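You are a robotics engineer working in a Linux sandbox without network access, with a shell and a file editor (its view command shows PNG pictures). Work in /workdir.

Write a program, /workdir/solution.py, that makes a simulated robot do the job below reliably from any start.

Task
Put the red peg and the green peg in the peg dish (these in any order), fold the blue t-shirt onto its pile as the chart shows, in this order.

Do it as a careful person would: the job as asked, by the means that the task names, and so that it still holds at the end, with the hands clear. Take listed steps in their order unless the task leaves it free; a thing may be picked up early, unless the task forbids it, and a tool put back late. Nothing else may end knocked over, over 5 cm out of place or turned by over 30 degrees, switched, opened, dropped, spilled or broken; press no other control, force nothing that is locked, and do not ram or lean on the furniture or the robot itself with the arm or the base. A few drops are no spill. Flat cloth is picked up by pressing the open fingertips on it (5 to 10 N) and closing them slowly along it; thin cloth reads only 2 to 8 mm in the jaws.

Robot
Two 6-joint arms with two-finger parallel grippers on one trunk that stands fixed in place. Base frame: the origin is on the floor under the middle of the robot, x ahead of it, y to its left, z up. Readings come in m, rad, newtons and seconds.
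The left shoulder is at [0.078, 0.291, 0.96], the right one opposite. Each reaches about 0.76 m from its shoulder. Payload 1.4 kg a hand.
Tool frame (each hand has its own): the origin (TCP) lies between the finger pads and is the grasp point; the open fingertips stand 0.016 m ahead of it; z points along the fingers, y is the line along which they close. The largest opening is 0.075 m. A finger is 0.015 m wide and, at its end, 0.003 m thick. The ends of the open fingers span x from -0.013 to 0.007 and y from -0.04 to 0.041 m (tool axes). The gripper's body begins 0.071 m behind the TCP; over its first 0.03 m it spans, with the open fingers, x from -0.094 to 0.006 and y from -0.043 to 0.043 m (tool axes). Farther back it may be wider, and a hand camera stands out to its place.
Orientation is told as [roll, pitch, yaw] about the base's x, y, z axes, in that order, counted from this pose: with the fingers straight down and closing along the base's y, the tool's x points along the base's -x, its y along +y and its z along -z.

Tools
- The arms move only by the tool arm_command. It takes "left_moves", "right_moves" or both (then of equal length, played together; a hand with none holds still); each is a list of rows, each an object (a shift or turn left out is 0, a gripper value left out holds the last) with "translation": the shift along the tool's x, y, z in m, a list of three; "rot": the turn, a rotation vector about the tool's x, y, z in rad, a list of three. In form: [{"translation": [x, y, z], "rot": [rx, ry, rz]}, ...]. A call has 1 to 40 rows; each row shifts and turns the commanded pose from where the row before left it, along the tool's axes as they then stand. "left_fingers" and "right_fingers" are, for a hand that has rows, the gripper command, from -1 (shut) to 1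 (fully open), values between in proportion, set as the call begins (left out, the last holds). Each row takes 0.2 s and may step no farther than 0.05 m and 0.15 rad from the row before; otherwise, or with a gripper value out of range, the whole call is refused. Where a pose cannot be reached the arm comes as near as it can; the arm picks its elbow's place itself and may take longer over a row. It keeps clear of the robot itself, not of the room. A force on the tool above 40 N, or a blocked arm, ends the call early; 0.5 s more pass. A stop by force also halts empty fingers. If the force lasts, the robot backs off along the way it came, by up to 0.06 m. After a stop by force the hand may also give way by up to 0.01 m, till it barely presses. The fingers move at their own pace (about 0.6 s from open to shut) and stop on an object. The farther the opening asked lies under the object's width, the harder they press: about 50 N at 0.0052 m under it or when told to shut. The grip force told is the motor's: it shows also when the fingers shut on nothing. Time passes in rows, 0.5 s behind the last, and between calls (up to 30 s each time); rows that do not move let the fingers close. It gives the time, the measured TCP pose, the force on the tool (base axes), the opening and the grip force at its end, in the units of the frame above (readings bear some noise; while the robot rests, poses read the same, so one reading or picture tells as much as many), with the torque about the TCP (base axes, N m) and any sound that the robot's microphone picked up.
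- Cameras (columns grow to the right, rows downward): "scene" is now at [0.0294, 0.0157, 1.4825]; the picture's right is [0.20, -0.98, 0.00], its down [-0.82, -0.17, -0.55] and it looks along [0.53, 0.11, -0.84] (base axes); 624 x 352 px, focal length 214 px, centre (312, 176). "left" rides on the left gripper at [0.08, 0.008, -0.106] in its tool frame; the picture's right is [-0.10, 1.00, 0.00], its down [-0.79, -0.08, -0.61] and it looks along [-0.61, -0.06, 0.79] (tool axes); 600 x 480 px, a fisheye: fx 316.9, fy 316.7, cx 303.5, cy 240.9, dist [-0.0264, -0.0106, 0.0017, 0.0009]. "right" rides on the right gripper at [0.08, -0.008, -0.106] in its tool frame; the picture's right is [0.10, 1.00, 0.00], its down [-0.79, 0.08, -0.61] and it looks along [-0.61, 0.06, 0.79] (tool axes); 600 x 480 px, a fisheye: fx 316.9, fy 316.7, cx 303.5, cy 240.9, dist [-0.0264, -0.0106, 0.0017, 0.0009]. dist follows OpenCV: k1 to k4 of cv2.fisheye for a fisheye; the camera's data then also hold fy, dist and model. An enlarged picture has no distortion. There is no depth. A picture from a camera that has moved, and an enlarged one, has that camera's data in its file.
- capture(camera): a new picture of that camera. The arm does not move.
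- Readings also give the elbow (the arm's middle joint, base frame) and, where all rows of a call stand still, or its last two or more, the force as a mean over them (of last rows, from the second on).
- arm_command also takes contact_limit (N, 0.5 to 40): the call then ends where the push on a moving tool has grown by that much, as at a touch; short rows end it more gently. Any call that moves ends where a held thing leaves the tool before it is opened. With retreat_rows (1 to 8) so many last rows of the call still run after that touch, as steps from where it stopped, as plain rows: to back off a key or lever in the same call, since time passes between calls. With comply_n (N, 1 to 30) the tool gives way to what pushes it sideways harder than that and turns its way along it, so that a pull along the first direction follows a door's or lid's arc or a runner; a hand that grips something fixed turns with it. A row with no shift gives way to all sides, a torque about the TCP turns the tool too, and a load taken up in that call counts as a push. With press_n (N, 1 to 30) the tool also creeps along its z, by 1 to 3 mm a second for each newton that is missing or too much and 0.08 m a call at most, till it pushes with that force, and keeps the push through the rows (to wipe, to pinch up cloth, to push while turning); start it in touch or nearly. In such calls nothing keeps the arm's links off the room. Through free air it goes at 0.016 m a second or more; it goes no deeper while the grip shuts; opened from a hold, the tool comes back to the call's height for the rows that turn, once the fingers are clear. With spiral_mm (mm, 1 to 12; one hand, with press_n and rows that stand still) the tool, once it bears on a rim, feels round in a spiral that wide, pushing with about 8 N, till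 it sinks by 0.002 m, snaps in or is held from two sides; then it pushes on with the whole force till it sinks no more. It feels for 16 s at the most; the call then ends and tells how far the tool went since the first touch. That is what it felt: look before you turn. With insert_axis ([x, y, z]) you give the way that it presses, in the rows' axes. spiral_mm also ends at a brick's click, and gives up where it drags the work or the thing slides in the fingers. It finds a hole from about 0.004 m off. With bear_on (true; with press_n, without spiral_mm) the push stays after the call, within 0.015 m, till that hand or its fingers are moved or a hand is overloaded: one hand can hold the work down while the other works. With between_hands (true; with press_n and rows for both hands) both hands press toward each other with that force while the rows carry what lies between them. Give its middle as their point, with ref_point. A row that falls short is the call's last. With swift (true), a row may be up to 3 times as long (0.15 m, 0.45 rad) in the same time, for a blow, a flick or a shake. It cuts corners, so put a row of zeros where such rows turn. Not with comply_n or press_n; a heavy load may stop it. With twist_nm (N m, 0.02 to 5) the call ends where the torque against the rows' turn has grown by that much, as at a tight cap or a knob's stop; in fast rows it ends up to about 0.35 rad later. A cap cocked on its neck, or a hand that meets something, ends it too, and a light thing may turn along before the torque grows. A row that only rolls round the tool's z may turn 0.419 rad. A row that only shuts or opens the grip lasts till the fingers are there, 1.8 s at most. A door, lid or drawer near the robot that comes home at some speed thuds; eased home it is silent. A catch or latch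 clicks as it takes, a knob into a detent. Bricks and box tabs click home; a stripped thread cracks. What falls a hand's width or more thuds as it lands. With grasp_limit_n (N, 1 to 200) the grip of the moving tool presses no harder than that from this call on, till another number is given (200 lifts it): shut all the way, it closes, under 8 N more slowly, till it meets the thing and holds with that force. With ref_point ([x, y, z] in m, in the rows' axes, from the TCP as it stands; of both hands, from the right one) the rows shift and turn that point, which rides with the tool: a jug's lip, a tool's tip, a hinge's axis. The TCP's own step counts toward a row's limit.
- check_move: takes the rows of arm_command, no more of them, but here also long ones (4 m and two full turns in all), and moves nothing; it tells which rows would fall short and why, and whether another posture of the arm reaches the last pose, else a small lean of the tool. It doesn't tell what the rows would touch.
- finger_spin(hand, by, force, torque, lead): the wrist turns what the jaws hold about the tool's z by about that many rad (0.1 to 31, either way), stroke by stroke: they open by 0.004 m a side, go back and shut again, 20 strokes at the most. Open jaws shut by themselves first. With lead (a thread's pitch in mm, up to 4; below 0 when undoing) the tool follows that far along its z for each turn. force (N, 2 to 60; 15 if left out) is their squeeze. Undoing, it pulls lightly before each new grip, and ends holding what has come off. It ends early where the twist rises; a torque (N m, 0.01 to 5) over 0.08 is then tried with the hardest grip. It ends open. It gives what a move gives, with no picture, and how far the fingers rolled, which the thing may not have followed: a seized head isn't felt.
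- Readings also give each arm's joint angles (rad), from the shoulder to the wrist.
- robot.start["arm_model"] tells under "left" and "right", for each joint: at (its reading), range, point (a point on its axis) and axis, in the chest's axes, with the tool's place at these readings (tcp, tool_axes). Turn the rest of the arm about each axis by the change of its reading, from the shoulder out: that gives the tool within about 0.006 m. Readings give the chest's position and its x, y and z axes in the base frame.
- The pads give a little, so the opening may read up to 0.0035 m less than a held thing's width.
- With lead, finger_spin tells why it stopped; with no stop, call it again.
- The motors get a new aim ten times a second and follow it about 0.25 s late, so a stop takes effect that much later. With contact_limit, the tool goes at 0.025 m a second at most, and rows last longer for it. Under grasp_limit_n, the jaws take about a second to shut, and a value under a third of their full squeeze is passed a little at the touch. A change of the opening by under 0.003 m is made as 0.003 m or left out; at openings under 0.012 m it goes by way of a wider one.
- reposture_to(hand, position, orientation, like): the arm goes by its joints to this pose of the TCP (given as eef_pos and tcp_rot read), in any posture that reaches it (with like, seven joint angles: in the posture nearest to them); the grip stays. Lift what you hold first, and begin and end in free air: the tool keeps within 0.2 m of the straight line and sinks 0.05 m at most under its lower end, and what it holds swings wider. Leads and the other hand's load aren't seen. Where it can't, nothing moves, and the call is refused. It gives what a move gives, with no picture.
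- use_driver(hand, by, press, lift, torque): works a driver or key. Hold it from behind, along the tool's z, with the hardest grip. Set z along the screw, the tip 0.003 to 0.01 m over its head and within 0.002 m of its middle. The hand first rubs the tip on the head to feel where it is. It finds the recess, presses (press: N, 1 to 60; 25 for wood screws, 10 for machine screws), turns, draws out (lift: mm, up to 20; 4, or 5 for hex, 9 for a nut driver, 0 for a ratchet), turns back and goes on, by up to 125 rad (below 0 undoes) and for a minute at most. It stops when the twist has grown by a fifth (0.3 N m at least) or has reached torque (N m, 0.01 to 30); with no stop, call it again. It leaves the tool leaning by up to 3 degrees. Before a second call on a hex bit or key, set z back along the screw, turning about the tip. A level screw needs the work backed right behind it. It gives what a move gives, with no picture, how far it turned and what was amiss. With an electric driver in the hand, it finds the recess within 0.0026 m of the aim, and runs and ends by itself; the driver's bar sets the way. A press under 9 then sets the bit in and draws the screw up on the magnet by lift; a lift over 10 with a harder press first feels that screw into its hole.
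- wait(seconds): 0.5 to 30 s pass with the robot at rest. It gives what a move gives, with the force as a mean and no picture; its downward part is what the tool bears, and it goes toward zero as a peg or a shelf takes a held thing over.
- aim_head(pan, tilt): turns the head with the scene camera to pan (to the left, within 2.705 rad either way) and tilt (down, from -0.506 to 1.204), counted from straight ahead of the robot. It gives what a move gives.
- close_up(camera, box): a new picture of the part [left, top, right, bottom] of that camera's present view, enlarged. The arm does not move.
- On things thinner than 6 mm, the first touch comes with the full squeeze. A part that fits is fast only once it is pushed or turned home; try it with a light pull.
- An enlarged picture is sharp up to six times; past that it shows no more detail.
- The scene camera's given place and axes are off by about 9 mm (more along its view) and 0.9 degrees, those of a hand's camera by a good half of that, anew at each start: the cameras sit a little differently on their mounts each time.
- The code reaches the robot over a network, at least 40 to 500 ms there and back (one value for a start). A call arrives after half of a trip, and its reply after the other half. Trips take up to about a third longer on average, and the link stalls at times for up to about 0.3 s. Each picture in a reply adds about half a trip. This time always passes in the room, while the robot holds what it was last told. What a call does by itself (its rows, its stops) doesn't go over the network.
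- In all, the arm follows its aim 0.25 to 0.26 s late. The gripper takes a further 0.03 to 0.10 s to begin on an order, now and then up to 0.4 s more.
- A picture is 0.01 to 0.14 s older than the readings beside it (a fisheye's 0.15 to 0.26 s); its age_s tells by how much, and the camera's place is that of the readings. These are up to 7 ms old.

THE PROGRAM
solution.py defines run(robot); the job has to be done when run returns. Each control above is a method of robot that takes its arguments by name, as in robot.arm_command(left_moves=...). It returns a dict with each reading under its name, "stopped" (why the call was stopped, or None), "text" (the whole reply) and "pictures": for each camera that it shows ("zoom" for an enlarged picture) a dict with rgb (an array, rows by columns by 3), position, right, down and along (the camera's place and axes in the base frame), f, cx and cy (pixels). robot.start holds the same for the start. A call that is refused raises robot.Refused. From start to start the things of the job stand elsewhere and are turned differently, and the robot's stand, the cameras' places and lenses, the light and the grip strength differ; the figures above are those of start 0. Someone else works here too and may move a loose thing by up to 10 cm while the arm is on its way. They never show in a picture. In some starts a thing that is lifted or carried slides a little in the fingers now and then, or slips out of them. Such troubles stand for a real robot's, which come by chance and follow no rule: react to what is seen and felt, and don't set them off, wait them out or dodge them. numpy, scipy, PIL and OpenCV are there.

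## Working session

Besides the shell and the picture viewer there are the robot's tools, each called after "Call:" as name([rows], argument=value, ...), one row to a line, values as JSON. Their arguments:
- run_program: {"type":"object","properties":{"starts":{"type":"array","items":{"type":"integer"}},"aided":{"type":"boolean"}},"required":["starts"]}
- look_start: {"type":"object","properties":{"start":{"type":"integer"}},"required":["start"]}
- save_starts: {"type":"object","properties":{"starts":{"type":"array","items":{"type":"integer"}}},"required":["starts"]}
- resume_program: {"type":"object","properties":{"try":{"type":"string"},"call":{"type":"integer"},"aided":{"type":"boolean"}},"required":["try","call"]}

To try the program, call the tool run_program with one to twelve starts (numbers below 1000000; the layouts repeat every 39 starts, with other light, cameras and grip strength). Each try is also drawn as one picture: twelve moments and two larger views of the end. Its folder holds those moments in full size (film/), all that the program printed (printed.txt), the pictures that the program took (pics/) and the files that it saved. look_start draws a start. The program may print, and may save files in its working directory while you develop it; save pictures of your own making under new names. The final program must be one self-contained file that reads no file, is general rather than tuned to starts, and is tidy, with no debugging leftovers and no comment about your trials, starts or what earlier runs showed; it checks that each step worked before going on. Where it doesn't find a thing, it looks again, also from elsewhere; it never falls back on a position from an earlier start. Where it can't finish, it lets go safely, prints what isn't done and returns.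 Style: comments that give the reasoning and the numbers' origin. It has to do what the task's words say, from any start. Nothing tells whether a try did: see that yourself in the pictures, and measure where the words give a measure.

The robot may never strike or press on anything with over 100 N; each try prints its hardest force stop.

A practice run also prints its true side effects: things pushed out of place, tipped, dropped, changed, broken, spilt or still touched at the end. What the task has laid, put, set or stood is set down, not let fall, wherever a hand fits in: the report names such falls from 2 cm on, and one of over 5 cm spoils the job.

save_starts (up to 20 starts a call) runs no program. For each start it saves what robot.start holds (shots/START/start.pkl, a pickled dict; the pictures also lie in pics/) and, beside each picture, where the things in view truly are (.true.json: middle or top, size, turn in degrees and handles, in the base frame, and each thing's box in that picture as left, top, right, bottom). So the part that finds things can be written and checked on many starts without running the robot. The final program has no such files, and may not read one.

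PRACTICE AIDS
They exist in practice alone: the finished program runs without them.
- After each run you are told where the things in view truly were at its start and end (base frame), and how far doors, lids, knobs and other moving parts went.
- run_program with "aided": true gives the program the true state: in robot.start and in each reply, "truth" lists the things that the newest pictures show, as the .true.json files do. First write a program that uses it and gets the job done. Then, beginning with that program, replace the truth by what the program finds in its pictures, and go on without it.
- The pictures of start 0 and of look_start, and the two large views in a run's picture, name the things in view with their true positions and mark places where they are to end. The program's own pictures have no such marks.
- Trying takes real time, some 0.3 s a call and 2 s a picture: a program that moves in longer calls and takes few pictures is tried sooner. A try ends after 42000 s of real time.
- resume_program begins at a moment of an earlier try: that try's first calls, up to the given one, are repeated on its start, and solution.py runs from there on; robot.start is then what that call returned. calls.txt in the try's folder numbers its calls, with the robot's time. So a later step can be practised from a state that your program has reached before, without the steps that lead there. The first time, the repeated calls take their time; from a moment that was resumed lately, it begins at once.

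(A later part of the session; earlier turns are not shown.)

```bash
cd /workdir; cat p/e_arms.py p/f_push.py
```

```text
# ---------------------------------------------------------------- the robot
# Each joint trails its command by LAG_BIAS +- LAG_FRICTION (rad), by the way it last turned.
LAG_BIAS = np.array([0.0, 0.003, -0.005, 0.004, -0.001, 0.0])
LAG_FRICTION = np.array([0.004, 0.012, 0.011, 0.008, 0.006, 0.006])
PARK = np.array([inverse(hand, np.array([0.162, 0.473 * SIDE[hand], 1.024]),
                         tool_axes(1.05 * SIDE[hand], 0.2)) for hand in BOTH])


class Body:
    """Arms and cameras: plays joint paths as rows, and takes pictures."""

    def __init__(self, robot):
        self.robot, self.reading, self.room = robot, robot.start, Room()
        self.aim = self.joints()              # what the arms were last told
        self.refusal = ''                     # the reply to the last rows, if the robot cut them short
        self.mounts = ([], [])                # measured errors of the hand cameras' places
        self.offsets = ([np.zeros(2)], [np.zeros(2)])   # where a hand found things, less where the head did
        self.pinched = [DOWN, DOWN]           # tool axes in which the held cloth lies untwisted
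        for hand in BOTH:
            self._correct_mount(hand, View(robot.start['pictures'][HANDS[hand]]))

    def pose(self, hand):
        axes = Rotation.from_euler('xyz', self.reading[HANDS[hand] + '_tcp_rot']).as_matrix() @ DOWN
        return self.reading[HANDS[hand] + '_eef_pos'] + TIP * axes[:, 2], axes

    def joints(self):
        return np.array([inverse(hand, *self.pose(hand)) for hand in BOTH])

    def tip(self, hand):
        return self.pose(hand)[0]

    def offset(self, hand):
        """Where this hand finds things, less where the head sees them."""
        return np.median(self.offsets[hand][-5:], 0)

    def opening(self, hand):
        return self.reading[HANDS[hand] + '_gripper_width']

    def force(self, hand):
        return np.array(self.reading[HANDS[hand] + '_contact_force'])

    def _send(self, path, hands, opening, **options):
        call = {}
        for hand in hands:
            tip, axes, _ = forward(hand, np.vstack([self.aim[hand], path[:, hand]]))
            back = np.swapaxes(axes[:-1], 1, 2)
            shifts = (back @ np.diff(tip - TIP * axes[..., 2], axis=0)[..., None])[..., 0]
            turns = Rotation.from_matrix(back @ axes[1:]).as_rotvec()
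            call[HANDS[hand] + '_moves'] = [{'translation': shift, 'rot': turn} for shift, turn
                                            in zip(shifts.tolist(), turns.tolist())]
            if opening is not None:
                call[HANDS[hand] + '_fingers'] = float(2 * opening / FULL_OPENING - 1)
        self.reading = self.robot.arm_command(**call, **options)
        # After a stop the robot counts on from where the arms are.
        self.refusal = self.reading['text'] if 'hand out of reach' in self.reading['text'] else ''
        done = not (self.reading['stopped'] or self.refusal)
        self.aim[hands] = (path[-1] if done else self.joints())[hands]
        for hand in hands if self.refusal else []:
            self._settle(hand)
        return done

    def _settle(self, hand):
        """Make the present pose the commanded one, which is unknown after rows that fell short."""
        self.aim[hand], name = self.joints()[hand], HANDS[hand]
        with contextlib.suppress(self.robot.Refused):
            self.reading = self.robot.reposture_to(hand=name, position=self.reading[name + '_eef_pos'],
                                                   orientation=self.reading[name + '_tcp_rot'])

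    def play(self, path, hands, speed=0.24, opening=None, **options):
        """Follow a joint path from where the arms are, at one speed or one for each of its legs.

        False if a stop ended it.
        """
        hands, path = list(hands), np.array(path)
        path[1:] += LAG_BIAS + LAG_FRICTION * np.tanh(np.diff(path, axis=0) / 0.008)
        path[0] = self.aim
        knots = np.arange(len(path))
        fine = np.linspace(0, knots[-1], 8 * knots[-1] + 1)

        def along(where):
            return np.apply_along_axis(lambda q: np.interp(where, knots, q), 0, path)

        tip, axes, _ = forward(np.array(hands), along(fine)[:, hands])
        # A row lasts 0.2 s, and may shift 0.05 m and turn 0.15 rad, or three times that if swift.
        swift = np.max(speed) > 0.245
        shift = length(np.diff(tip - TIP * axes[..., 2], axis=0))
        shift /= 0.2 * np.repeat(speed * np.ones(knots[-1]), 8)[:, None]
        turn = length(np.diff(axes, axis=0).reshape(len(fine) - 1, -1, 9)) / np.sqrt(2)
        rows = np.r_[0, np.cumsum(np.maximum(shift, turn / (0.3 if swift else 0.14)).max(1) + 1e-6)]
        path = along(np.interp(np.linspace(0, rows[-1], int(rows[-1]) + 2)[1:], rows, fine))
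        if swift:
            options['swift'] = True
        return all(self._send(path[k:k + 40], hands, opening, **options)
                   for k in range(0, len(path), 40))

    def fingers(self, hands, opening, **options):
        """Open or shut the jaws. Rows that creep by a hair take less time than one that stands still."""
        self._send(self.aim + 0.0004 * np.array([1, -1, 0])[:, None, None], list(hands), opening, **options)

    def grasp(self, hand, force):
        """Shut the jaws with a limited force. They are slow at that, so wait till they rest."""
        for _ in range(4):
            before = self.opening(hand)
            self._send(self.aim[None], [hand], 0.0, grasp_limit_n=force)
            if abs(self.opening(hand) - before) < 0.002:
                break

    def lead(self, tracks, twist=0.1, turns=None, **options):
        """Lead the tips through {hand: points}; twist tells how firmly they keep their axes."""
        path, fault = plan_carry(self.room, self.joints(), tracks, turns, twist)
        note('lead fault', fault)  #dev
        while not self.play(path, tracks, **options) and self.refusal and self._keep_wider():
            passed = np.argmin(sum(length(track - self.tip(hand)) for hand, track in tracks.items()))
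            rest = {hand: track[min(passed + 1, len(track) - 1):] for hand, track in tracks.items()}
            path, options = plan_carry(self.room, self.joints(), rest)[0], {'speed': 0.15}
        self.room.wider[:] = 0

    def _keep_wider(self):
        """After a stop, keep farther from the other arm if that was in the way, else from the room."""
        self.room.wider[int('other arm' in self.refusal)] += 1.5 * MARGIN
        return self.room.wider.sum() < 4 * MARGIN

    def press(self, targets, force, opening=None):
        """Bring the tips down to {hand: point} and push on what is there with about that force.

        The soft arm is commanded past the point; where the surface proves to be lower than
        reckoned, the force falls short and the push is renewed from where the hand has got to.
        """
        tracks = {hand: point + np.outer([0.025, 0.012, 0], UP) for hand, point in targets.items()}
        path, fault = plan_carry(self.room, self.joints(), tracks, twist=0.1)
        note('press fault', fault)  #dev
        hands, speed = list(targets), [0.2, 0.1, 0.04, 0.05]        # a faster touch is a knock
        for _ in range(3):
            pushed = [pressing(hand, path[-1, hand], force) for hand in BOTH]
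            self.play([*path, pushed], hands, speed, opening)
            hands = [hand for hand in hands if not 0.75 * force < self.force(hand)[2] < force + 6]
            if not hands:
                break
            path, speed = self.joints()[None], 0.05

    def transit(self, goals, speed=0.45, **options):
        """Go to joint goals {hand: q} through free air; after a stop, by a wider way."""
        while True:
            path, fault = plan_transit(self.room, self.joints(), goals)
            note('transit fault', fault)  #dev
            done = fault < 2 * MARGIN and self.play(path, goals, speed, **options)
            if done or not self._keep_wider():
                break
        self.room.wider[:] = 0
        if not done:
            raise Blocked('there is no free way for the arms')

    def parked(self, hand):
        return np.abs(self.aim[hand] - PARK[hand]).max() < 0.1

    def park(self, hands=BOTH):
        """Take the hands out of the scene camera's view."""
        if away := {hand: PARK[hand] for hand in hands if not self.parked(hand)}:
            self.transit(away)

    def scene(self, region=None):
        """A picture from the head, enlarged to some points on the table if they are given."""
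        if region is None:
            self.wide = View(self.robot.capture(camera='scene')['pictures']['scene'])
            return self.wide
        pixels, size = self.wide.pixels(at_height(region, TABLE)), self.wide.rgb.shape[1::-1]
        box = np.clip([pixels.min(0), pixels.max(0)], 0, size).astype(int)
        return View(self.robot.close_up(camera='scene', box=box.ravel().tolist())['pictures']['zoom'])

    def hand_view(self, hand):
        """A picture from a hand, in which places compare well with that hand's readings."""
        picture = self.robot.capture(camera=HANDS[hand])['pictures'][HANDS[hand]]
        return self._correct_mount(hand, View(picture))

    def _correct_mount(self, hand, view):
        """Shift the camera so that it sees the two fingertips where they are."""
        tip, axes = self.pose(hand)
        dark = (view.light < np.log(75)) & ~view.blue
        labels = cv2.connectedComponents(cv2.medianBlur(dark.astype(np.uint8), 5))[1]
        column, row = view.pixels(tip - 0.096 * axes[:, 2]).astype(int)
        gripper = dark & (labels == np.bincount(labels[row - 30:row, column - 40:column + 40].ravel(),
                                                dark[row - 30:row, column - 40:column + 40].ravel()).argmax())
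        view.hidden = cv2.dilate((gripper | (view.light < np.log(16))).astype(np.uint8), np.ones((9, 9))) > 0
        half = self.opening(hand) / 2 + 0.0015
        tips = tip + np.array([[0.005, -half, 0], [0.005, half, 0]]) @ axes.T
        expected, seen = view.pixels(tips), []
        for column, row in expected.astype(int):
            rows, columns = np.nonzero(gripper[row - 45:row + 40, column - 35:column + 35])
            if len(rows) and 0 < rows.min() and np.count_nonzero(rows < rows.min() + 8) < 90:
                seen.append([column - 35 + columns[rows < rows.min() + 3].mean(), row - 45 + rows.min()])
        if half > 0.018 and len(seen) == 2 and length(np.diff(seen - expected, axis=0)[0]) < 16:
            rays = view.rays(seen)
            off_ray = np.eye(3) - rays[:, :, None] * rays[:, None, :]
            self.mounts[hand].append(axes.T @ np.linalg.solve(
                off_ray.sum(0) + 0.02 * np.eye(3), np.einsum('kij,kj', off_ray, tips - view.position)))
            note('mount', hand, self.mounts[hand][-1] * 1000)  #dev
        if self.mounts[hand]:
            view.position += axes @ np.median(self.mounts[hand], 0)
        return view


# ---------------------------------------------------------------- sliding the pile and the dish
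# Both may stand where the shirt has to be spread, and the pile where only one hand reaches it.
# They are slid as far as need be, and back again in the end.
PILE_SIZE, DISH_SIZE = np.array([0.212, 0.176]), np.array([0.13, 0.12])
PUSH_GAP = 0.035        # the fingers come down this far from a side, which covers the head camera's error
CORNERS = np.array([[1, 1], [-1, 1], [-1, -1], [1, -1], [1, 1]]) / 2
# All pushes that are considered: the way, the side, the slant off its normal (with more, the
# fingers slide along the side), and the turn on the way.
WAYS, SIDES, SLANTS, TURNS = (a.ravel() for a in np.meshgrid(
    np.geomspace(0.008, 0.22, 13), np.arange(4) * np.pi / 2, np.linspace(-0.25, 0.25, 5),
    np.linspace(-3, 3, 5), indexing='ij'))
TURNS = TURNS * WAYS


def placed(points, middle, angle):
    """Points (ahead, to the left) of a thing, for one or many poses of it."""
    ahead = heading(np.asarray(angle))[..., None, :]
    return middle[..., None, :] + points[:, :1] * ahead + points[:, 1:] * across(ahead)


def drawing_path(body, start, goal, top):
    """The best hand, and its joints on the way, for drawing a flat thing from one middle and angle to another."""
    shares, best = np.linspace(0, 1, 7), (np.inf, None)
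    turns = shares * wrap(goal[1] - start[1])
    tracks = placed(np.array([[0, 0], [-0.03, 0], [-0.06, 0], [0.04, 0]]),
                    start[0] + np.outer(shares, goal[0] - start[0]), start[1] + turns)
    for hand, k in itertools.product(BOTH, range(tracks.shape[1])):
        track = at_height(tracks[:, k] + body.offset(hand), top)
        costs, poses = grips(body.room, hand, track[0], start[1] + np.pi / 2, np.pi / 2, 0.5, turns[-1])
        axes = forward(hand, poses)[1]
        path = inverse(hand, track[:, None], np.array([turned(axes, turn) for turn in turns]))
        costs += (0.15 * k + 10 * beyond(np.maximum(JOINT_MIN - path, path - JOINT_MAX)).max((0, 2))
                  + 100 * beyond(MARGIN - body.room.clearance(forward(hand, path)[2])).max((0, 2)))
        if costs.size and costs.min() < best[0]:
            best = (costs.min(), (hand, path[:, np.argmin(costs)]))
    if best[1] is None:
        raise Blocked('a thing that has to be slid is out of reach')
    note('drag hand', best[1][0], 'cost', best[0])  #dev
    return best[1]


def draw(body, start, goal, top, force):
    """Lay the open fingers on a flat thing and draw it over the table. Returns where its middle has got to."""
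    hand, path = drawing_path(body, start, goal, top)
    tips = forward(hand, path)[0]
    body.transit({hand: shifted(hand, path[0], 0.06 * UP)}, opening=FULL_OPENING)
    body.press({hand: tips[0]}, force)
    # The soft arm trails a dragging command by some 0.001 m for each newton, so that reaches farther.
    error, lead = body.tip(hand) - tips[0], at_height(0.001 * force * unit((tips[-1] - tips[0])[:2]), 0.0)
    rows = np.tile(body.joints(), (len(path), 1, 1))
    rows[1:, hand] = [pressing(hand, shifted(hand, q, error + lead), force) for q in path[1:]]
    body.play(rows, [hand], 0.1)
    note('drag short', tips[-1] + error - body.tip(hand))  #dev
    middle = goal[0] + (body.tip(hand) - error - tips[-1])[:2]
    body.lead({hand: [body.tip(hand) + 0.06 * UP]})
    body.park()
    return middle


class Box:
    """The pile or the dish: where it stands, where it was found, and how it is slid."""

    def __init__(self, body, name, colour_map, size, top, middle, angle):
        self.body, self.name, self.colour_map, self.size, self.top = body, name, colour_map, size, top
        self.middle, self.angle = middle, angle
        self.border = along_border(CORNERS * size, 0.012)
        self.shortfall = {}                 # by how much pushes fell short, for each hand and side
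        self.beside = np.zeros(MAP_SHAPE, bool)     # map of what has its colour but is no part of it
        self.locate()
        self.home = (self.middle, self.angle)

    def locate(self):
        """Look for the box round where it should be.

        The head sees the near sides low and the far sides high, so the outline is taken at
        two thirds of the height. A shirt on top makes that up to 0.01 m wider all round.
        """
        view = self.body.scene(self.middle + 0.27 * heading(np.arange(8) * np.pi / 4))
        seen = self.colour_map(view, (TABLE + 2 * self.top) / 3) & ~self.beside
        fits = [fit_shape(grown(seen, -rim), self.border, self.middle, self.angle, 0.12, 0.5) for rim in (0, 0.01)]
        misfit, self.middle, self.angle = min(fits, key=lambda fit: fit[0])
        note(self.name, self.middle, np.degrees(self.angle), 'misfit', misfit)  #dev
        if misfit > 0.016:
            raise Trouble(f'the {self.name} is not in sight')
        corners = placed(CORNERS * self.size, self.middle, self.angle)
        self.map = polygon(corners)
        self.cover = hull(self.map | polygon(view.cast(view.pixels(at_height(corners, self.top)), TABLE)))
        self.body.room.put(self.name, self.map, self.top)

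    def from_home(self, middle, angle):
        return length(middle - self.home[0]) + self.size[0] / 2 * np.abs(wrap(angle - self.home[1]))

    def best_pose(self, cost):
        """Of the poses within 0.35 m and 0.4 rad of the present one, that of the least cost."""
        x, y, turn = (a.ravel() for a in np.meshgrid(*[np.linspace(-0.35, 0.35, 71)] * 2, np.linspace(-0.4, 0.4, 9)))
        middles, angles = self.middle + np.stack([x, y], -1), self.angle + turn
        best = np.argmin(cost(middles, angles))
        return middles[best], angles[best]

    def drag(self, cost):
        """Draw the box to the pose of the least cost. At 13 N the folded shirts hold better on each other than on the table."""
        for _ in range(3):
            middle, angle = self.best_pose(cost)
            note('drag goal', middle, np.degrees(angle), 'cost', cost(self.middle, self.angle), '->', cost(middle, angle))  #dev
            if cost(self.middle, self.angle) < cost(middle, angle) + 0.018:
                return
            with self.body.room.touching(self.name):
                self.middle, self.angle = draw(self.body, (self.middle, self.angle), (middle, angle), self.top, 13.0), angle
            self.locate()

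    def _contacts(self):
        """Where each push meets its side, and whether that is possible.

        Friction under a sliding box acts at its corners, so a force whose line passes the middle
        at d bends its way by d / (half diagonal)^2 for each metre. Two fingertips carry the
        force anywhere between them.
        """
        inward, across_side = heading(self.angle + SIDES), np.abs(np.sin(SIDES)) > 0.5
        deep, wide = self.size[1 * across_side] / 2, self.size[1 * ~across_side] / 2
        wanted = -((deep ** 2 + wide ** 2) * TURNS / WAYS + deep * np.sin(SLANTS)) / np.cos(SLANTS)
        aside = np.clip(wanted, 0.055 - wide, wide - 0.055)
        return aside[:, None] * across(inward) - deep[:, None] * inward, np.abs(wanted - aside) < 0.03

    def _pose(self, k, contact):
        """The best hand, joints and opening with which push k begins, or None.

        The flat side of the fingers faces the box, or their slanting side if they lean well
        back. Where they lean sideways for reach they are brought together, so that the upper
        fingertip stays below the top of the lowest shirt.
        """
        inward = heading(self.angle + SIDES[k])
        lead, lean = (a.ravel() for a in np.meshgrid([-0.05, -0.2, 0.55], np.linspace(-0.7, 0.7, 15)))
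        axes = tool_axes(bearing(inward) + np.pi * (lead < 0), lead)
        axes = Rotation.from_rotvec(np.outer(lean, at_height(inward, 0.0))).as_matrix() @ axes
        opening = np.minimum(FULL_OPENING, 0.01 / (np.abs(np.sin(lean)) + 1e-6))
        heights = TABLE + 0.009 + opening / 2 * np.abs(np.sin(lean))
        tips = np.stack([self.middle + contact - PUSH_GAP * inward, self._track(k, contact)[-1]])
        q = inverse(BOTH[:, None, None], at_height(tips, 0.0)[:, None] + np.outer(heights, UP),
                    np.stack([axes, turned(axes, TURNS[k])]))
        spare = np.minimum(q - JOINT_MIN, JOINT_MAX - q).min((1, 3))
        cost = 2 * lean ** 2 + (lead + 0.2) ** 2 + 2 * np.maximum(0.2 - spare, 0)
        for hand, way in sorted(zip(*np.nonzero(spare > 0.02)), key=cost.__getitem__)[:6]:
            if self.body.room.clearance(forward(hand, q[hand, :, way])[2]).min() > MARGIN / 2:
                return hand, q[hand, 0, way], opening[way]
        return None

    def _track(self, k, contact):
        shares = np.linspace(0, 1, 5)
        ahead = heading(self.angle + SIDES[k] + SLANTS[k] + shares * TURNS[k] / 2)
        return (self.middle + shares[:, None] * WAYS[k] * ahead
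                + length(contact) * heading(bearing(contact) + shares * TURNS[k]))

    def _plan(self, cost, room_left):
        """The first of the two pushes that lower the cost most, or None if none is worth making."""
        contacts, possible = self._contacts()
        _, short, spots = np.unique(np.round(contacts / 0.03), True, True, axis=0)
        possible &= np.array([self._pose(k, contacts[k]) is not None for k in short])[spots.ravel()]
        pushes = np.flatnonzero(possible)
        effort = 0.008 + WAYS[pushes] * (0.02 + 0.2 * SLANTS[pushes] ** 2) + 0.01 * np.abs(TURNS[pushes])

        def after(middle, angle):
            return (middle + WAYS[pushes, None] * heading(angle + (SIDES + SLANTS + TURNS / 2)[pushes]),
                    angle + TURNS[pushes])

        middles, angles = after(self.middle, self.angle)
        once = cost(middles, angles)
        twice = np.min(cost(*after(middles[:, None], angles[:, None])) + effort, -1, initial=np.inf)
        total = effort + np.minimum(once, 0.92 * twice + 0.08 * once) + 3 * np.maximum(-room_left(middles), 0)
        for best in np.argsort(total)[:200]:
            if total[best] > cost(self.middle, self.angle) - 0.006:
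                break
            if pose := self._pose(pushes[best], contacts[pushes[best]]):
                return pushes[best], contacts[pushes[best]], *pose
        return None

    def push(self, cost, free):
        """Push the box by its sides to where the cost of its middle and angle is least.

        free maps the distance to other things and to the table's edge.
        """
        body, spare = self.body, min(sample(free, self.middle), self.size[1] / 2 + 0.01)
        for _ in range(8):
            with body.room.touching(self.name):
                plan = self._plan(cost, lambda middles: sample(free, middles) - spare)
            if not plan:
                return
            k, contact, hand, q, opening = plan
            inward, key, track = heading(self.angle + SIDES[k]), (hand, SIDES[k]), self._track(k, contact)
            goal = track[-1] - length(contact) * heading(bearing(contact) + TURNS[k])
            note('push', self.name, 'side', round(SIDES[k] / np.pi * 2), 'slant', SLANTS[k], 'way', WAYS[k], 'turn', np.degrees(TURNS[k]), 'expect', goal, 'hand', hand, 'opening', opening, 'short', self.shortfall.get(key))  #dev
            above = (self.top - TABLE + 0.03) * UP
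            body.transit({hand: shifted(hand, q, above)}, opening=opening)
            tip, axes, _ = forward(hand, q)
            track = tip + at_height(track - track[0] + (PUSH_GAP + self.shortfall.get(key, 0.0)) * inward, 0.0)
            back = track[-1] - at_height(0.025 * inward, 0.0)
            turns = np.array([turned(axes, share * TURNS[k]) for share in (0, 0, 0, 0.25, 0.5, 0.75, 1, 1, 1)])
            with body.room.touching(self.name):
                body.lead({hand: [tip + 0.025 * UP, tip, *track, back, back + above]}, turns={hand: turns},
                          speed=[0.12, 0.04, 0.06] + [0.1] * 5 + [0.2])
            body.room.put(self.name, self.map | (length(MAP_POINTS - goal) < self.size[0] / 2), self.top)
            body.park()
            self.middle, self.angle = goal, self.angle + TURNS[k]
            self.locate()
            self.shortfall[key] = np.clip(self.shortfall.get(key, 0.0) + (goal - self.middle) @ inward, -0.025, 0.03)


def find_pile(body, table):
    """The pile is the print with an outline of the right size round it; its angle is that of the collar."""
    view = body.scene(MAP_POINTS[grown(table.shirt | table.pile, 0.03)][::50])
    cloth, border = cloth_map(view, PILE_TOP - 0.014), along_border(CORNERS * PILE_SIZE, 0.012)
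    fits = [fit_shape(cloth, border, sun, angle, 0.024, 0.4) for sun, angle in find_prints(view, PILE_TOP)]
    if not fits:
        raise Trouble('the pile is not in sight')
    return Box(body, 'pile', cloth_map, PILE_SIZE, PILE_TOP, *min(fits, key=lambda fit: fit[0])[1:])
```

```bash
cd /workdir; cat p/c_plan.py p/d_see.py; cat tools/dev.py
```

```text
# ---------------------------------------------------------------- maps and motion planning
CELL = 0.002                                     # side of a map cell, m
MAP_ORIGIN, MAP_SHAPE = np.array([-0.1, -0.9]), (550, 900)     # rows along x, columns along y
MAP_POINTS = MAP_ORIGIN + CELL * np.stack(np.indices(MAP_SHAPE), -1)
# The trunk's shoulder plate, with the 0.017 m that the robot itself keeps from it.
PLATE = np.array([[-0.3, -0.427, 0.853], [0.174, 0.427, 0.912]])
MARGIN = 0.012                                   # covers the arms' lag and reading errors
ROOMY = 0.045                                    # the clearance that is kept where it costs little
BOTH = np.array([LEFT, RIGHT])


def sample(field, xy):
    cells = np.moveaxis((np.asarray(xy)[..., :2] - MAP_ORIGIN) / CELL, -1, 0)
    flat = ndimage.map_coordinates(field, cells.reshape(2, -1), float, order=1, mode='nearest')
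    return flat.reshape(cells.shape[1:])


def distance_to(mask):
    """Distance of each map cell from a region, below zero inside it."""
    outside, inside = (cv2.distanceTransform(m.astype(np.uint8), cv2.DIST_L2, 5)
                       for m in (mask == 0, mask != 0))
    return np.clip((outside - inside) * CELL, -1, 1)


def box_distance(excess):
    return length(np.maximum(excess, 0)) + np.minimum(excess.max(-1), 0)


class Room:
    """What the arms keep clear of: table, trunk, and named blocks that stand on the table."""

    def __init__(self):
        self.blocks = {}
        self.touched = ()                 # the blocks that are being worked on, and are not avoided
        self.wider = np.zeros(2)          # further distance to keep from the room, and between the arms

    def put(self, name, mask, top):
        self.blocks[name] = (distance_to(mask), top)

    @contextlib.contextmanager
    def touching(self, *names):
        self.touched = names
        try:
            yield
        finally:
            self.touched = ()

    def clearance(self, balls):
        """Free space round each ball; the two finger balls may touch the table."""
        free = box_distance(np.abs(balls - PLATE.mean(0)) - np.ptp(PLATE, axis=0) / 2)
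        free[..., 2:] = np.minimum(free[..., 2:], balls[..., 2:, 2] - TABLE)
        for name, (field, top) in self.blocks.items():
            if name not in self.touched:
                free = np.minimum(free, box_distance(np.stack([sample(field, balls), balls[..., 2] - top], -1)))
        return free - RADII


def arm_gaps(a, b):
    """Free space between each ball of one arm and each of the other."""
    square = (np.sum(a * a, -1)[..., :, None] + np.sum(b * b, -1)[..., None, :]
              - 2 * a @ np.swapaxes(b, -1, -2))
    return np.sqrt(np.maximum(square, 0)) - ARM_RADII[:, None] - ARM_RADII


def refine(room, path, fixed, points, axes, pull, twist):
    """Bend a joint path (steps, hands, joints) toward wanted tips and axes (Gauss-Newton).

    pull and twist weigh the points and axes; what is marked fixed stays. The weights put
    joint ranges and clearance first, then the points, the axes and smoothness. Returns the
    path and its worst fault in metres: a point missed, or a ball far inside the margin.
    """
    steps = len(path)
    loose = np.repeat(~fixed.ravel(), 6)
    change = np.diff(np.eye(steps), axis=0)
    smooth = np.kron(0.03 ** 2 * change.T @ change, np.diag([1, 1, 1, 0.4, 0.4, 0.3] * 2))
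    probes = 1e-4 * np.vstack([np.zeros(12), np.eye(12)]).reshape(13, 1, 2, 6)

    def errors(q, wider=room.wider):
        tip, now, balls = forward(BOTH, q)
        gaps = arm_gaps(balls[..., 0, :, :], balls[..., 1, :, :]) - wider[1] - MARGIN / 2     # both arms stray
        free = np.minimum(room.clearance(balls) - wider[0], np.stack([gaps.min(-1), gaps.min(-2)], -2))
        turn = (now - axes) * twist[..., None, None]
        return np.concatenate([pull[..., None] * (tip - points),
                               -2 * beyond(MARGIN - free) - 0.15 * beyond(ROOMY - free),
                               turn[..., 1], turn[..., 2],
                               2 * (q - np.clip(q, JOINT_MIN, JOINT_MAX))], -1)

    def cost(q):
        return np.sum(errors(q) ** 2) + q.ravel() @ smooth @ q.ravel()

    worst, damping = cost(path), 1e-3
    for _ in range(30):
        error = errors(path + probes).reshape(13, steps, -1)
        slope = np.moveaxis(error[1:] - error[0], 0, 1) / 1e-4
        normal = smooth.copy()
        for k, block in enumerate(slope @ np.swapaxes(slope, 1, 2)):
            normal[12 * k:12 * k + 12, 12 * k:12 * k + 12] += block
        descent = -(slope @ error[0][..., None]).ravel() - smooth @ path.ravel()
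        normal, before = normal[np.ix_(loose, loose)], worst
        for _ in range(7):
            trial = path.copy()
            trial.reshape(-1)[loose] += np.linalg.solve(normal + damping * np.eye(len(normal)),
                                                        descent[loose])
            if (value := cost(trial)) < worst:
                path, worst, damping = trial, value, damping / 4
                break
            damping = damping * 6 + 1e-5
        if before - worst < 0.003 * before:
            break
    path = np.where(fixed[..., None], path, np.clip(path, JOINT_MIN - 0.02, JOINT_MAX + 0.02))
    error = errors(path, (0, 0))
    fault = np.maximum(length(error[..., :3]) * (pull >= 1), -error[..., 3:3 + len(RADII)].min(-1) / 2)
    return path, np.max(fault * ~fixed)


def plan_transit(room, start, goals, height=TABLE + 0.115):
    """A path to joint goals {hand: q} that climbs steeply and crosses above the heap."""
    end = np.array([goals.get(hand, start[hand]) for hand in BOTH])
    share = 0.5 - 0.5 * np.cos(np.linspace(0, np.pi, 14))
    path = start + share[:, None, None] * (end - start)
    points, axes, _ = forward(BOTH, path)
    ramps = [points[k, :, 2] + 3 * length((points - points[k])[..., :2]) for k in (0, -1)]
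    points[..., 2] = np.maximum(points[..., 2], np.minimum(height, np.minimum(*ramps)))
    fixed = np.tile([hand not in goals for hand in BOTH], (len(path), 1))
    fixed[[0, -1]] = True
    weights = np.ones(fixed.shape)
    return refine(room, path, fixed, points, axes, 0.2 * weights, 0.01 * weights)


def plan_carry(room, start, tracks, turns=None, twist=0.012):
    """A path on which tips follow {hand: points} and keep their axes, or take on {hand: axes}."""
    steps = 1 + len(next(iter(tracks.values())))
    path = np.tile(start, (steps, 1, 1))
    points, axes, _ = forward(BOTH, path)
    fixed = np.ones((steps, 2), bool)
    for hand, track in tracks.items():
        points[1:, hand], fixed[1:, hand] = track, False
    for hand, end in (turns or {}).items():
        if end.ndim == 2:
            turn = Rotation.from_matrix(end @ axes[0, hand].T).as_rotvec()
            end = Rotation.from_rotvec(np.linspace(0 * turn, turn, steps)[1:]).as_matrix() @ axes[0, hand]
        axes[1:, hand] = end
    weights = np.ones(fixed.shape)
    # The search ends in the nearest hollow, so it begins at the wanted poses, or else at the start.
    wanted = np.clip(np.unwrap(inverse(BOTH, points, axes), axis=0), JOINT_MIN, JOINT_MAX)
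    best = refine(room, np.where(fixed[..., None], path, wanted), fixed, points, axes, weights, twist * weights)
    if best[1] > MARGIN / 2:
        best = min(best, refine(room, path, fixed, points, axes, weights, twist * weights), key=lambda plan: plan[1])
    return best


def grips(room, hand, point, closing, slack, max_tilt, spin=0.0, lean=0.0):
    """Poses with both fingertips level at a point, best first: their costs and joints.

    closing is the wanted direction of the jaws' travel, and slack how far it may be off;
    max_tilt is passed only where nothing else reaches.
    The wrist keeps room for a later spin about the upright. With a lean it also stands out from
    the robot, and one fingertip is higher than the other.
    """
    off, flip, tilt = (a.ravel() for a in np.meshgrid(
        np.linspace(-1, 1, 15), (-0.5 * np.pi, 0.5 * np.pi), np.linspace(-1, 1, 19) * (max_tilt + 0.225)))
    axes = leaned(tool_axes(closing + off * slack + flip, tilt), np.array([lean, 0.0]))
    tip = point + np.outer(np.abs(axes[:, 2, :2]) @ [0.007, 0.02], UP)
    q = inverse(hand, np.stack([tip, tip + 0.04 * UP]), axes)
    spare = np.minimum(q - JOINT_MIN, JOINT_MAX - q).min((0, 2))
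    free = room.clearance(forward(hand, q[0])[2]).min(-1)
    cost = (0.5 * off ** 2 + 4 * tilt ** 2 + 25 * beyond(np.abs(tilt) - max_tilt) + 0.05 * q[0, :, 5] ** 2
            + 2 * beyond(0.15 - spare) + 30 * beyond(2 * MARGIN - free) + 100 * beyond(MARGIN - free)
            + 10 * beyond(np.abs(q[0, :, 5] + SIDE[hand] * spin) - JOINT_MAX[5]))
    order = [k for k in np.argsort(cost) if spare[k] > 0 and free[k] > MARGIN / 2]
    return cost[order], q[0, order]


def shifted(hand, q, by):
    """The joints for the pose of q moved by a vector."""
    tip, axes, _ = forward(hand, q)
    return inverse(hand, tip + by, axes)


def best_pair(options, rises, wider):
    """Of each hand's grips the cheapest two that keep the arms apart.

    That also holds when they are lifted by their rises, and when either hand trails the other upward.
    """
    if not all(len(cost) for cost, _ in options):
        return None
    costs, poses = zip(*([a[::len(a) // 130 + 1] for a in option] for option in options))
    shares = ([0, 1, 0.4, 0], [0, 1, 0, 0.4])
    balls = [forward(hand, np.stack([shifted(hand, q, share * rises[hand] * UP) for share in shares[hand]], 1))[2]
             .astype(np.float32) for hand, q in enumerate(poses)]
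    gap = np.array([arm_gaps(left, balls[RIGHT]).min((1, 2, 3)) for left in balls[LEFT]]) - wider
    cost = costs[LEFT][:, None] + costs[RIGHT] + 15 * beyond(ROOMY - gap) + 100 * beyond(2 * MARGIN - gap)
    i, j = np.unravel_index(np.argmin(np.where(gap > 0, cost, np.inf)), cost.shape)
    note('pair gap', gap[i, j] + wider, 'cost', cost[i, j])  #dev
    return (poses[LEFT][i], poses[RIGHT][j]) if gap[i, j] > 0 else None


# ---------------------------------------------------------------- seeing
class View:
    """One picture: its geometry, and the colour classes of its pixels."""

    def __init__(self, picture):
        self.rgb = np.asarray(picture['rgb'])
        self.position = np.array(picture['position'], float)
        self.axes = np.array([picture[k] for k in ('right', 'down', 'along')], float)
        self.focal = np.array([picture['f'], picture.get('fy', picture['f'])])
        self.centre = np.array([picture['cx'], picture['cy']])
        self.fisheye = picture['dist'] if picture.get('model') == 'fisheye' else None
        # Logarithms of colour ratios do not change with shade; the 6 calms dark pixels.
        red, green, blue = np.moveaxis(
            np.log(cv2.GaussianBlur(self.rgb.astype(np.float32), (0, 0), 0.7) + 6), -1, 0)
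        r, b = red - green, blue - green
        self.warmth, self.light = r - b, np.maximum(np.maximum(red, green), blue)
        self.vivid = np.abs(r)
        # Wood reads r = 0 to 0.2 and b = -0.1 to -0.4; each limit is about half way to a thing.
        lit = self.light > np.log(30)
        self.red = lit & (r + 0.5 * b > 0.25) & (r > 0.35)
        self.green = lit & (r < -0.12) & (b < -0.2) & (r + b < -0.5)
        self.yellow = lit & (b < -0.9) & (np.abs(r - 0.1) < 0.3)
        self.blue = lit & (b - r > 0.42) & (b > 0.08)
        # The printed sun is paler than the dish, but has blue all round it.
        within_blue = ndimage.binary_fill_holes(ndimage.binary_dilation(self.blue, iterations=2))
        self.sun = within_blue & (b < -0.55) & (np.abs(r - 0.1) < 0.3)

    def _radius(self, angle):
        if self.fisheye is None:
            return np.tan(np.minimum(angle, 1.5))
        return angle * np.polyval(np.r_[self.fisheye[::-1], 1], angle ** 2)

    def pixels(self, points):
        local = (points - self.position) @ self.axes.T
        off_axis = length(local[..., :2]) + 1e-9
        scale = self._radius(np.arctan2(off_axis, local[..., 2])) / off_axis
        return self.centre + self.focal * local[..., :2] * scale[..., None]

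    def rays(self, pixels):
        offset = (np.asarray(pixels, float) - self.centre) / self.focal
        table = np.linspace(0, 1.4, 400)
        angle = np.interp(length(offset), self._radius(table), table)
        return at_height(unit(offset) * np.sin(angle)[..., None], np.cos(angle)) @ self.axes

    def cast(self, pixels, z):
        """Where the pixels' rays meet the level z."""
        rays = self.rays(pixels)
        return (self.position + rays * (z - self.position[2]) / np.minimum(rays[..., 2:], -0.02))[..., :2]

    def on_level(self, z, *images, points=MAP_POINTS):
        """Pixel images laid out as maps, as if all they show lay at the level z."""
        where = np.clip(self.pixels(at_height(points, z)), -9, 9999).astype(np.float32)
        maps = [cv2.remap(image.astype(np.float32), where, None, cv2.INTER_LINEAR) for image in images]
        return [m > 0.5 if image.dtype == bool else m for m, image in zip(maps, images)]


def disc(radius):
    return cv2.getStructuringElement(cv2.MORPH_ELLIPSE, (2 * round(radius / CELL) + 1,) * 2)


def grown(mask, by):
    """A map region grown by some metres, or shrunk if they are below zero."""
    return (cv2.dilate if by > 0 else cv2.erode)(mask.astype(np.uint8), disc(abs(by))) > 0


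def area(mask):
    return np.count_nonzero(mask) * CELL ** 2


def parts(mask, least):
    """The connected parts of a map region that cover at least some square metres, largest first."""
    _, labels, facts, _ = cv2.connectedComponentsWithStats(mask.astype(np.uint8))
    sizes = facts[1:, cv2.CC_STAT_AREA] * CELL ** 2
    return [labels == k + 1 for k in np.argsort(-sizes) if sizes[k] >= least]


def outline(mask):
    """The outer border of a region's largest part, anticlockwise, in metres."""
    borders = cv2.findContours(mask.astype(np.uint8), cv2.RETR_EXTERNAL, cv2.CHAIN_APPROX_NONE)[0]
    return MAP_ORIGIN + CELL * max(borders, key=cv2.contourArea)[:, 0, ::-1]


def polygon(corners):
    cells = np.round(16 * (np.asarray(corners) - MAP_ORIGIN) / CELL).astype(np.int32)
    return cv2.fillPoly(np.zeros(MAP_SHAPE, np.uint8), [cells[:, ::-1]], 1, shift=4) > 0


def hull(mask):
    return polygon(cv2.convexHull(MAP_POINTS[mask].astype(np.float32))[:, 0])


def rectangle(mask):
    """Middle, size (short, long) and direction of the long side of the least box round a region."""
    middle, size, degrees = cv2.minAreaRect(MAP_POINTS[mask].astype(np.float32))
    return np.array(middle), np.sort(size), np.radians(degrees + 90 * (size[0] < size[1]))


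def box_of(mask, up):
    """Middle, direction, width and length of a boxy region that lies within 0.35 rad of a direction.

    The outermost 2 % at each side do not count, so that a small tip does not move the box.
    """
    ups = heading(bearing(up) + np.linspace(-0.35, 0.35, 71))
    axes = np.stack([across(ups), ups], 1)
    low, high = np.percentile(axes @ MAP_POINTS[mask].T, [2, 98], axis=-1)
    best = np.argmin(ndimage.uniform_filter1d(np.prod(high - low, -1), 7))
    return (low + high)[best] / 2 @ axes[best], ups[best], *(high - low)[best] / 0.96


def straight_side(mask, outward):
    """A point on the longest straight piece of a region's border that faces about outward,
    that piece's own normal, and its length."""
    border = outline(mask)
    normals = -across(unit(np.roll(border, -5, 0) - np.roll(border, 5, 0)))
    border = border[(normals @ outward > 0.85) & ((border - MAP_POINTS[mask].mean(0)) @ outward > 0)]
    if len(border) < 10:
        return MAP_POINTS[mask].mean(0), outward, 0.0
    reach = heading(bearing(outward) + np.linspace(-0.3, 0.3, 41)) @ border.T
    on_line = (np.abs(reach[:, ::3, None] - reach[:, None]) < 0.004).reshape(-1, len(border))
    points = border[on_line[np.argmax(on_line.sum(1))]]
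    normal = np.linalg.eigh(np.cov(points.T))[1][:, 0]
    normal *= np.sign(normal @ outward)
    return points.mean(0) + CELL / 2 * normal, normal, len(points) * CELL


def along_border(corners, step):
    """Points at even steps on the lines through some corners."""
    way = np.r_[0, np.cumsum(length(np.diff(corners, axis=0)))]
    return np.stack([np.interp(np.arange(0, way[-1], step), way, a) for a in np.transpose(corners)], -1)


def fit_shape(mask, shape, middle, angle, span, swing):
    """Shift and turn points, from a guessed pose, till they lie on a region's border.

    Returns their root mean square distance from it, and the pose. No point counts for more
    than 0.02 m, so that a part may be hidden or touch something else.
    """
    field = np.minimum(np.abs(distance_to(mask)), 0.02) ** 2
    for span, step, swing, turns in ((span, 0.012, swing, 21), (0.014, 0.002, swing / 8, 11)):
        steps = np.arange(-span, span + 1e-6, step)
        middles = middle + np.stack(np.meshgrid(steps, steps), -1).reshape(-1, 2)
        angles = angle + np.linspace(-swing, swing, turns)
        misfit = np.array([sample(field, middles[:, None] + shape @ [way, across(way)]).mean(1)
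                           for way in heading(angles)])
        i, j = np.unravel_index(np.argmin(misfit), misfit.shape)
        middle, angle = middles[j], angles[i]
    return np.sqrt(misfit.min()), middle, angle


def cloth_map(view, z=TABLE):
    """Map of the blue cloth, with its print: all that is less warm than wood between blue."""
    blue, warmth, light = view.on_level(z, view.blue, view.warmth, view.light)
    blue = grown(grown(blue, -0.002), 0.002)
    closed = grown(grown(blue, 0.016), -0.016)
    ring = grown(closed, 0.03) & ~closed & (light > np.log(90))
    if not ring.any():
        return blue
    pale = (warmth < np.median(warmth[ring]) - 0.2) & (light > np.log(90))
    return ndimage.binary_fill_holes(blue | closed & pale)


def find_front(view, things):
    """Map of how far each cell lies behind the table's front edge.

    The edge is the longest straight step from dim to bright that has all things behind it.
    If none shows, the table reaches under the trunk.
    """
    light = cv2.GaussianBlur(view.on_level(TABLE, view.light)[0], (0, 0), 2)
    seen = ~grown((light < np.log(85)) | things, 0.014) & (length(MAP_POINTS - [0.3, 0]) < 0.65)
    slope = np.stack(np.gradient(light), -1)
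    seen &= length(slope) > 0.008
    points, slope, held = MAP_POINTS[seen], unit(slope[seen]), MAP_POINTS[things][::20]
    best = (0.3 * 0.004 / CELL ** 2, heading(0.0), 0.1)      # an edge shows for 0.3 m at least
    for inward in heading(np.radians(np.arange(-70, 70, 0.5))):
        along = slope @ inward
        votes, steps = np.histogram(points @ inward, 200, (-0.2, 0.6),
                                    weights=np.sign(along) * (np.abs(along) > 0.95))
        votes = np.convolve(votes, [0.25, 0.5, 0.25], 'same') * (steps[1:] < np.min(held @ inward) + 0.02)
        if votes.max() > best[0]:
            best = (votes.max(), inward, steps[np.argmax(votes) + 1])
    return MAP_POINTS @ best[1] - best[2]


def find_chart(view, things, depth):
    """Map of the chart, which stands on the table and is less warm in colour than the wood."""
    warmth, light = (cv2.medianBlur(m, 5) for m in view.on_level(TABLE, view.warmth, view.light))
    ring = grown(things, 0.05) & ~grown(things, 0.025) & (depth > 0.02) & (light > np.log(90))
    pale = ((warmth < np.median(warmth[ring]) - 0.12) & (light > np.median(light[ring]) - 0.3)
            & (np.abs(depth - 0.47) < 0.27) & ~grown(things, 0.01) & (length(MAP_POINTS) < 1.0))
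    writing = np.abs(cv2.Laplacian(light, cv2.CV_32F))
    found = parts(grown(grown(pale, 0.008), -0.028), 0.004)
    if not found:
        return np.zeros(MAP_SHAPE, bool)
    return hull(grown(max(found, key=lambda part: writing[part].sum()), 0.022))


def find_cloths(view):
    """Maps of the broad blue things within reach, from left to right."""
    blue = cloth_map(view) & (length(MAP_POINTS - [0.1, 0]) < 0.85)
    cores = parts(grown(blue, -0.024), 0.0005)
    found = [grown(core, 0.04) & blue for core in cores if length(MAP_POINTS[core].mean(0)) < 0.85]
    return sorted(found, key=lambda part: -MAP_POINTS[part][:, 1].mean())


def find_prints(view, z):
    """The suns of face-up shirts: where each is, and the direction from the waves under it to it."""
    yellow, blue, light = view.on_level(z, view.sun, view.blue, view.light)
    white = ~blue & ~yellow & (light > np.log(110)) & grown(cloth_map(view, z), -0.006)
    prints = []
    for part in parts(grown(yellow, -0.004), 0.0002):
        sun = MAP_POINTS[part].mean(0)
        waves = MAP_POINTS[white & (np.abs(length(MAP_POINTS - sun) - 0.07) < 0.022)]
        if len(waves) > 30:
            prints.append((sun, bearing(sun - waves.mean(0))))
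    return prints


def dish_map(view, z):
    """Map of the yellow dish as if it lay at the level z; empty if it does not show."""
    yellow = grown(grown(view.on_level(z, view.yellow)[0], 0.006), -0.006)
    found = parts(yellow & (length(MAP_POINTS) < 1.0), 0.006)
    return hull(found[0]) if found else np.zeros(MAP_SHAPE, bool)


def find_dish(view):
    """Map of the yellow dish at the height of its rim, or None."""
    dish = dish_map(view, TABLE + 0.025)
    return dish if dish.any() else None


# ---- development only
import time as _time, builtins as _b, pickle as _pk, traceback as _tb
np.set_printoptions(precision=3, suppress=True, linewidth=220)
_log = open('log.txt', 'w')
_T0 = _time.time(); CAP = 55; import os as _os, re as _re; START = int(_re.findall(r'\d+', _os.getcwd())[-1])
def note(*a): _b.print('   #', *[round(float(x), 4) if isinstance(x, (float, np.floating)) else x for x in a], file=_log, flush=True)
def dump(name, img): cv2.imwrite(name + '.png', img)
class Spy:
    def __init__(s, r): s.r = r; s.start = r.start; s.Refused = r.Refused; s.n = 0; s.body = None; s.truth = r.start.get('truth'); s.cpu = _time.process_time()
    def __getattr__(s, name):
        def call(**kw):
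            if _time.time() - _T0 > CAP * 60: raise TimeoutError('dev cap')
            t = _time.time(); cpu = _time.process_time() - s.cpu; r = getattr(s.r, name)(**kw); s.n += 1; s.truth = r.get('truth', s.truth)
            hs = [h for h in HANDS if h + '_moves' in kw and h + '_eef_pos' in r]
            msg = f"{s.n:3d} t={r.get('t')} cpu {cpu:.1f} real {_time.time() - t:.0f} {name} " + ' '.join(f'{k}={len(v) if "moves" in k else round(v, 2) if isinstance(v, float) else v}' for k, v in kw.items())
            for h in hs: msg += f"\n      {h[0]} p={np.array(r[h + '_eef_pos'])} F={r[h + '_contact_force']} w={r[h + '_gripper_width']}"
            for l in r['text'].split('\n'):
                if l and not l.startswith(('t:', 'chest', 'head', 'left_', 'right_', 'left joints allow', 'right joints allow', 'stops so far')) and name not in ('capture', 'close_up'): msg += '\n      !! ' + l[:600]
            _b.print(msg, file=_log, flush=True); s.cpu = _time.process_time(); return r
        return call
def true(body, name='blue t-shirt'):
    return next((t for t in body.robot.truth or [] if t['name'] == name and 'centre' in t), None)
_send0 = Body._send
def _send1(s, path, hands, opening, **o):
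    ok = _send0(s, path, hands, opening, **o)
    note('lag mm', *[((s.pose(h)[0] - forward(h, s.aim[h])[0]) * 1000).round(0) for h in hands], 'mrad', *[((s.aim[h] - s.joints()[h]) * 1000).round(0) for h in hands]); return ok
Body._send = _send1
_run = run
def run(robot):
    try: main(Spy(robot))
    except Exception: note(_tb.format_exc())
def look(body, tag):
    p = np.array([body.tip(h) for h in BOTH if np.abs(body.aim[h] - PARK[h]).max() > 0.2]); m = p.mean(0)
    c = body.wide.pixels(m - UP * max(m[2] - TABLE - 0.04, 0) / 2 + [0.04, 0, 0]); r = np.array([110, 62]) * (1.4 if m[2] > 1.05 else 1.0)
    body.robot.close_up(camera='scene', box=np.clip([c - r, c + r], 0, [624, 352]).astype(int).ravel().tolist()); tell(body, tag)
def tell(body, tag):
    t = true(body); note('TRUE', tag, t and {k: t.get(k) for k in ('own_corners', 'neck', 'lies_open', 'top_z', 'size', 'centre', 'yaw')}, 'tips', body.tip(0), body.tip(1))
PEEK = False
def peek(body, hands):
    if PEEK:
        for h in hands: body.robot.capture(camera=HANDS[h])
def resumed(robot):
    robot.start = dict(robot.start); robot.start['pictures'] = {h: robot.capture(camera=h)['pictures'][h] for h in HANDS}
    return Body(robot)
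def slabs(body): note('TRUE', [(t['name'][:6], t['centre'], t.get('yaw', t.get('turn_deg'))) for t in body.robot.truth or [] if t['name'] in ('folded blue t-shirt', 'peg dish') and 'centre' in t])
```

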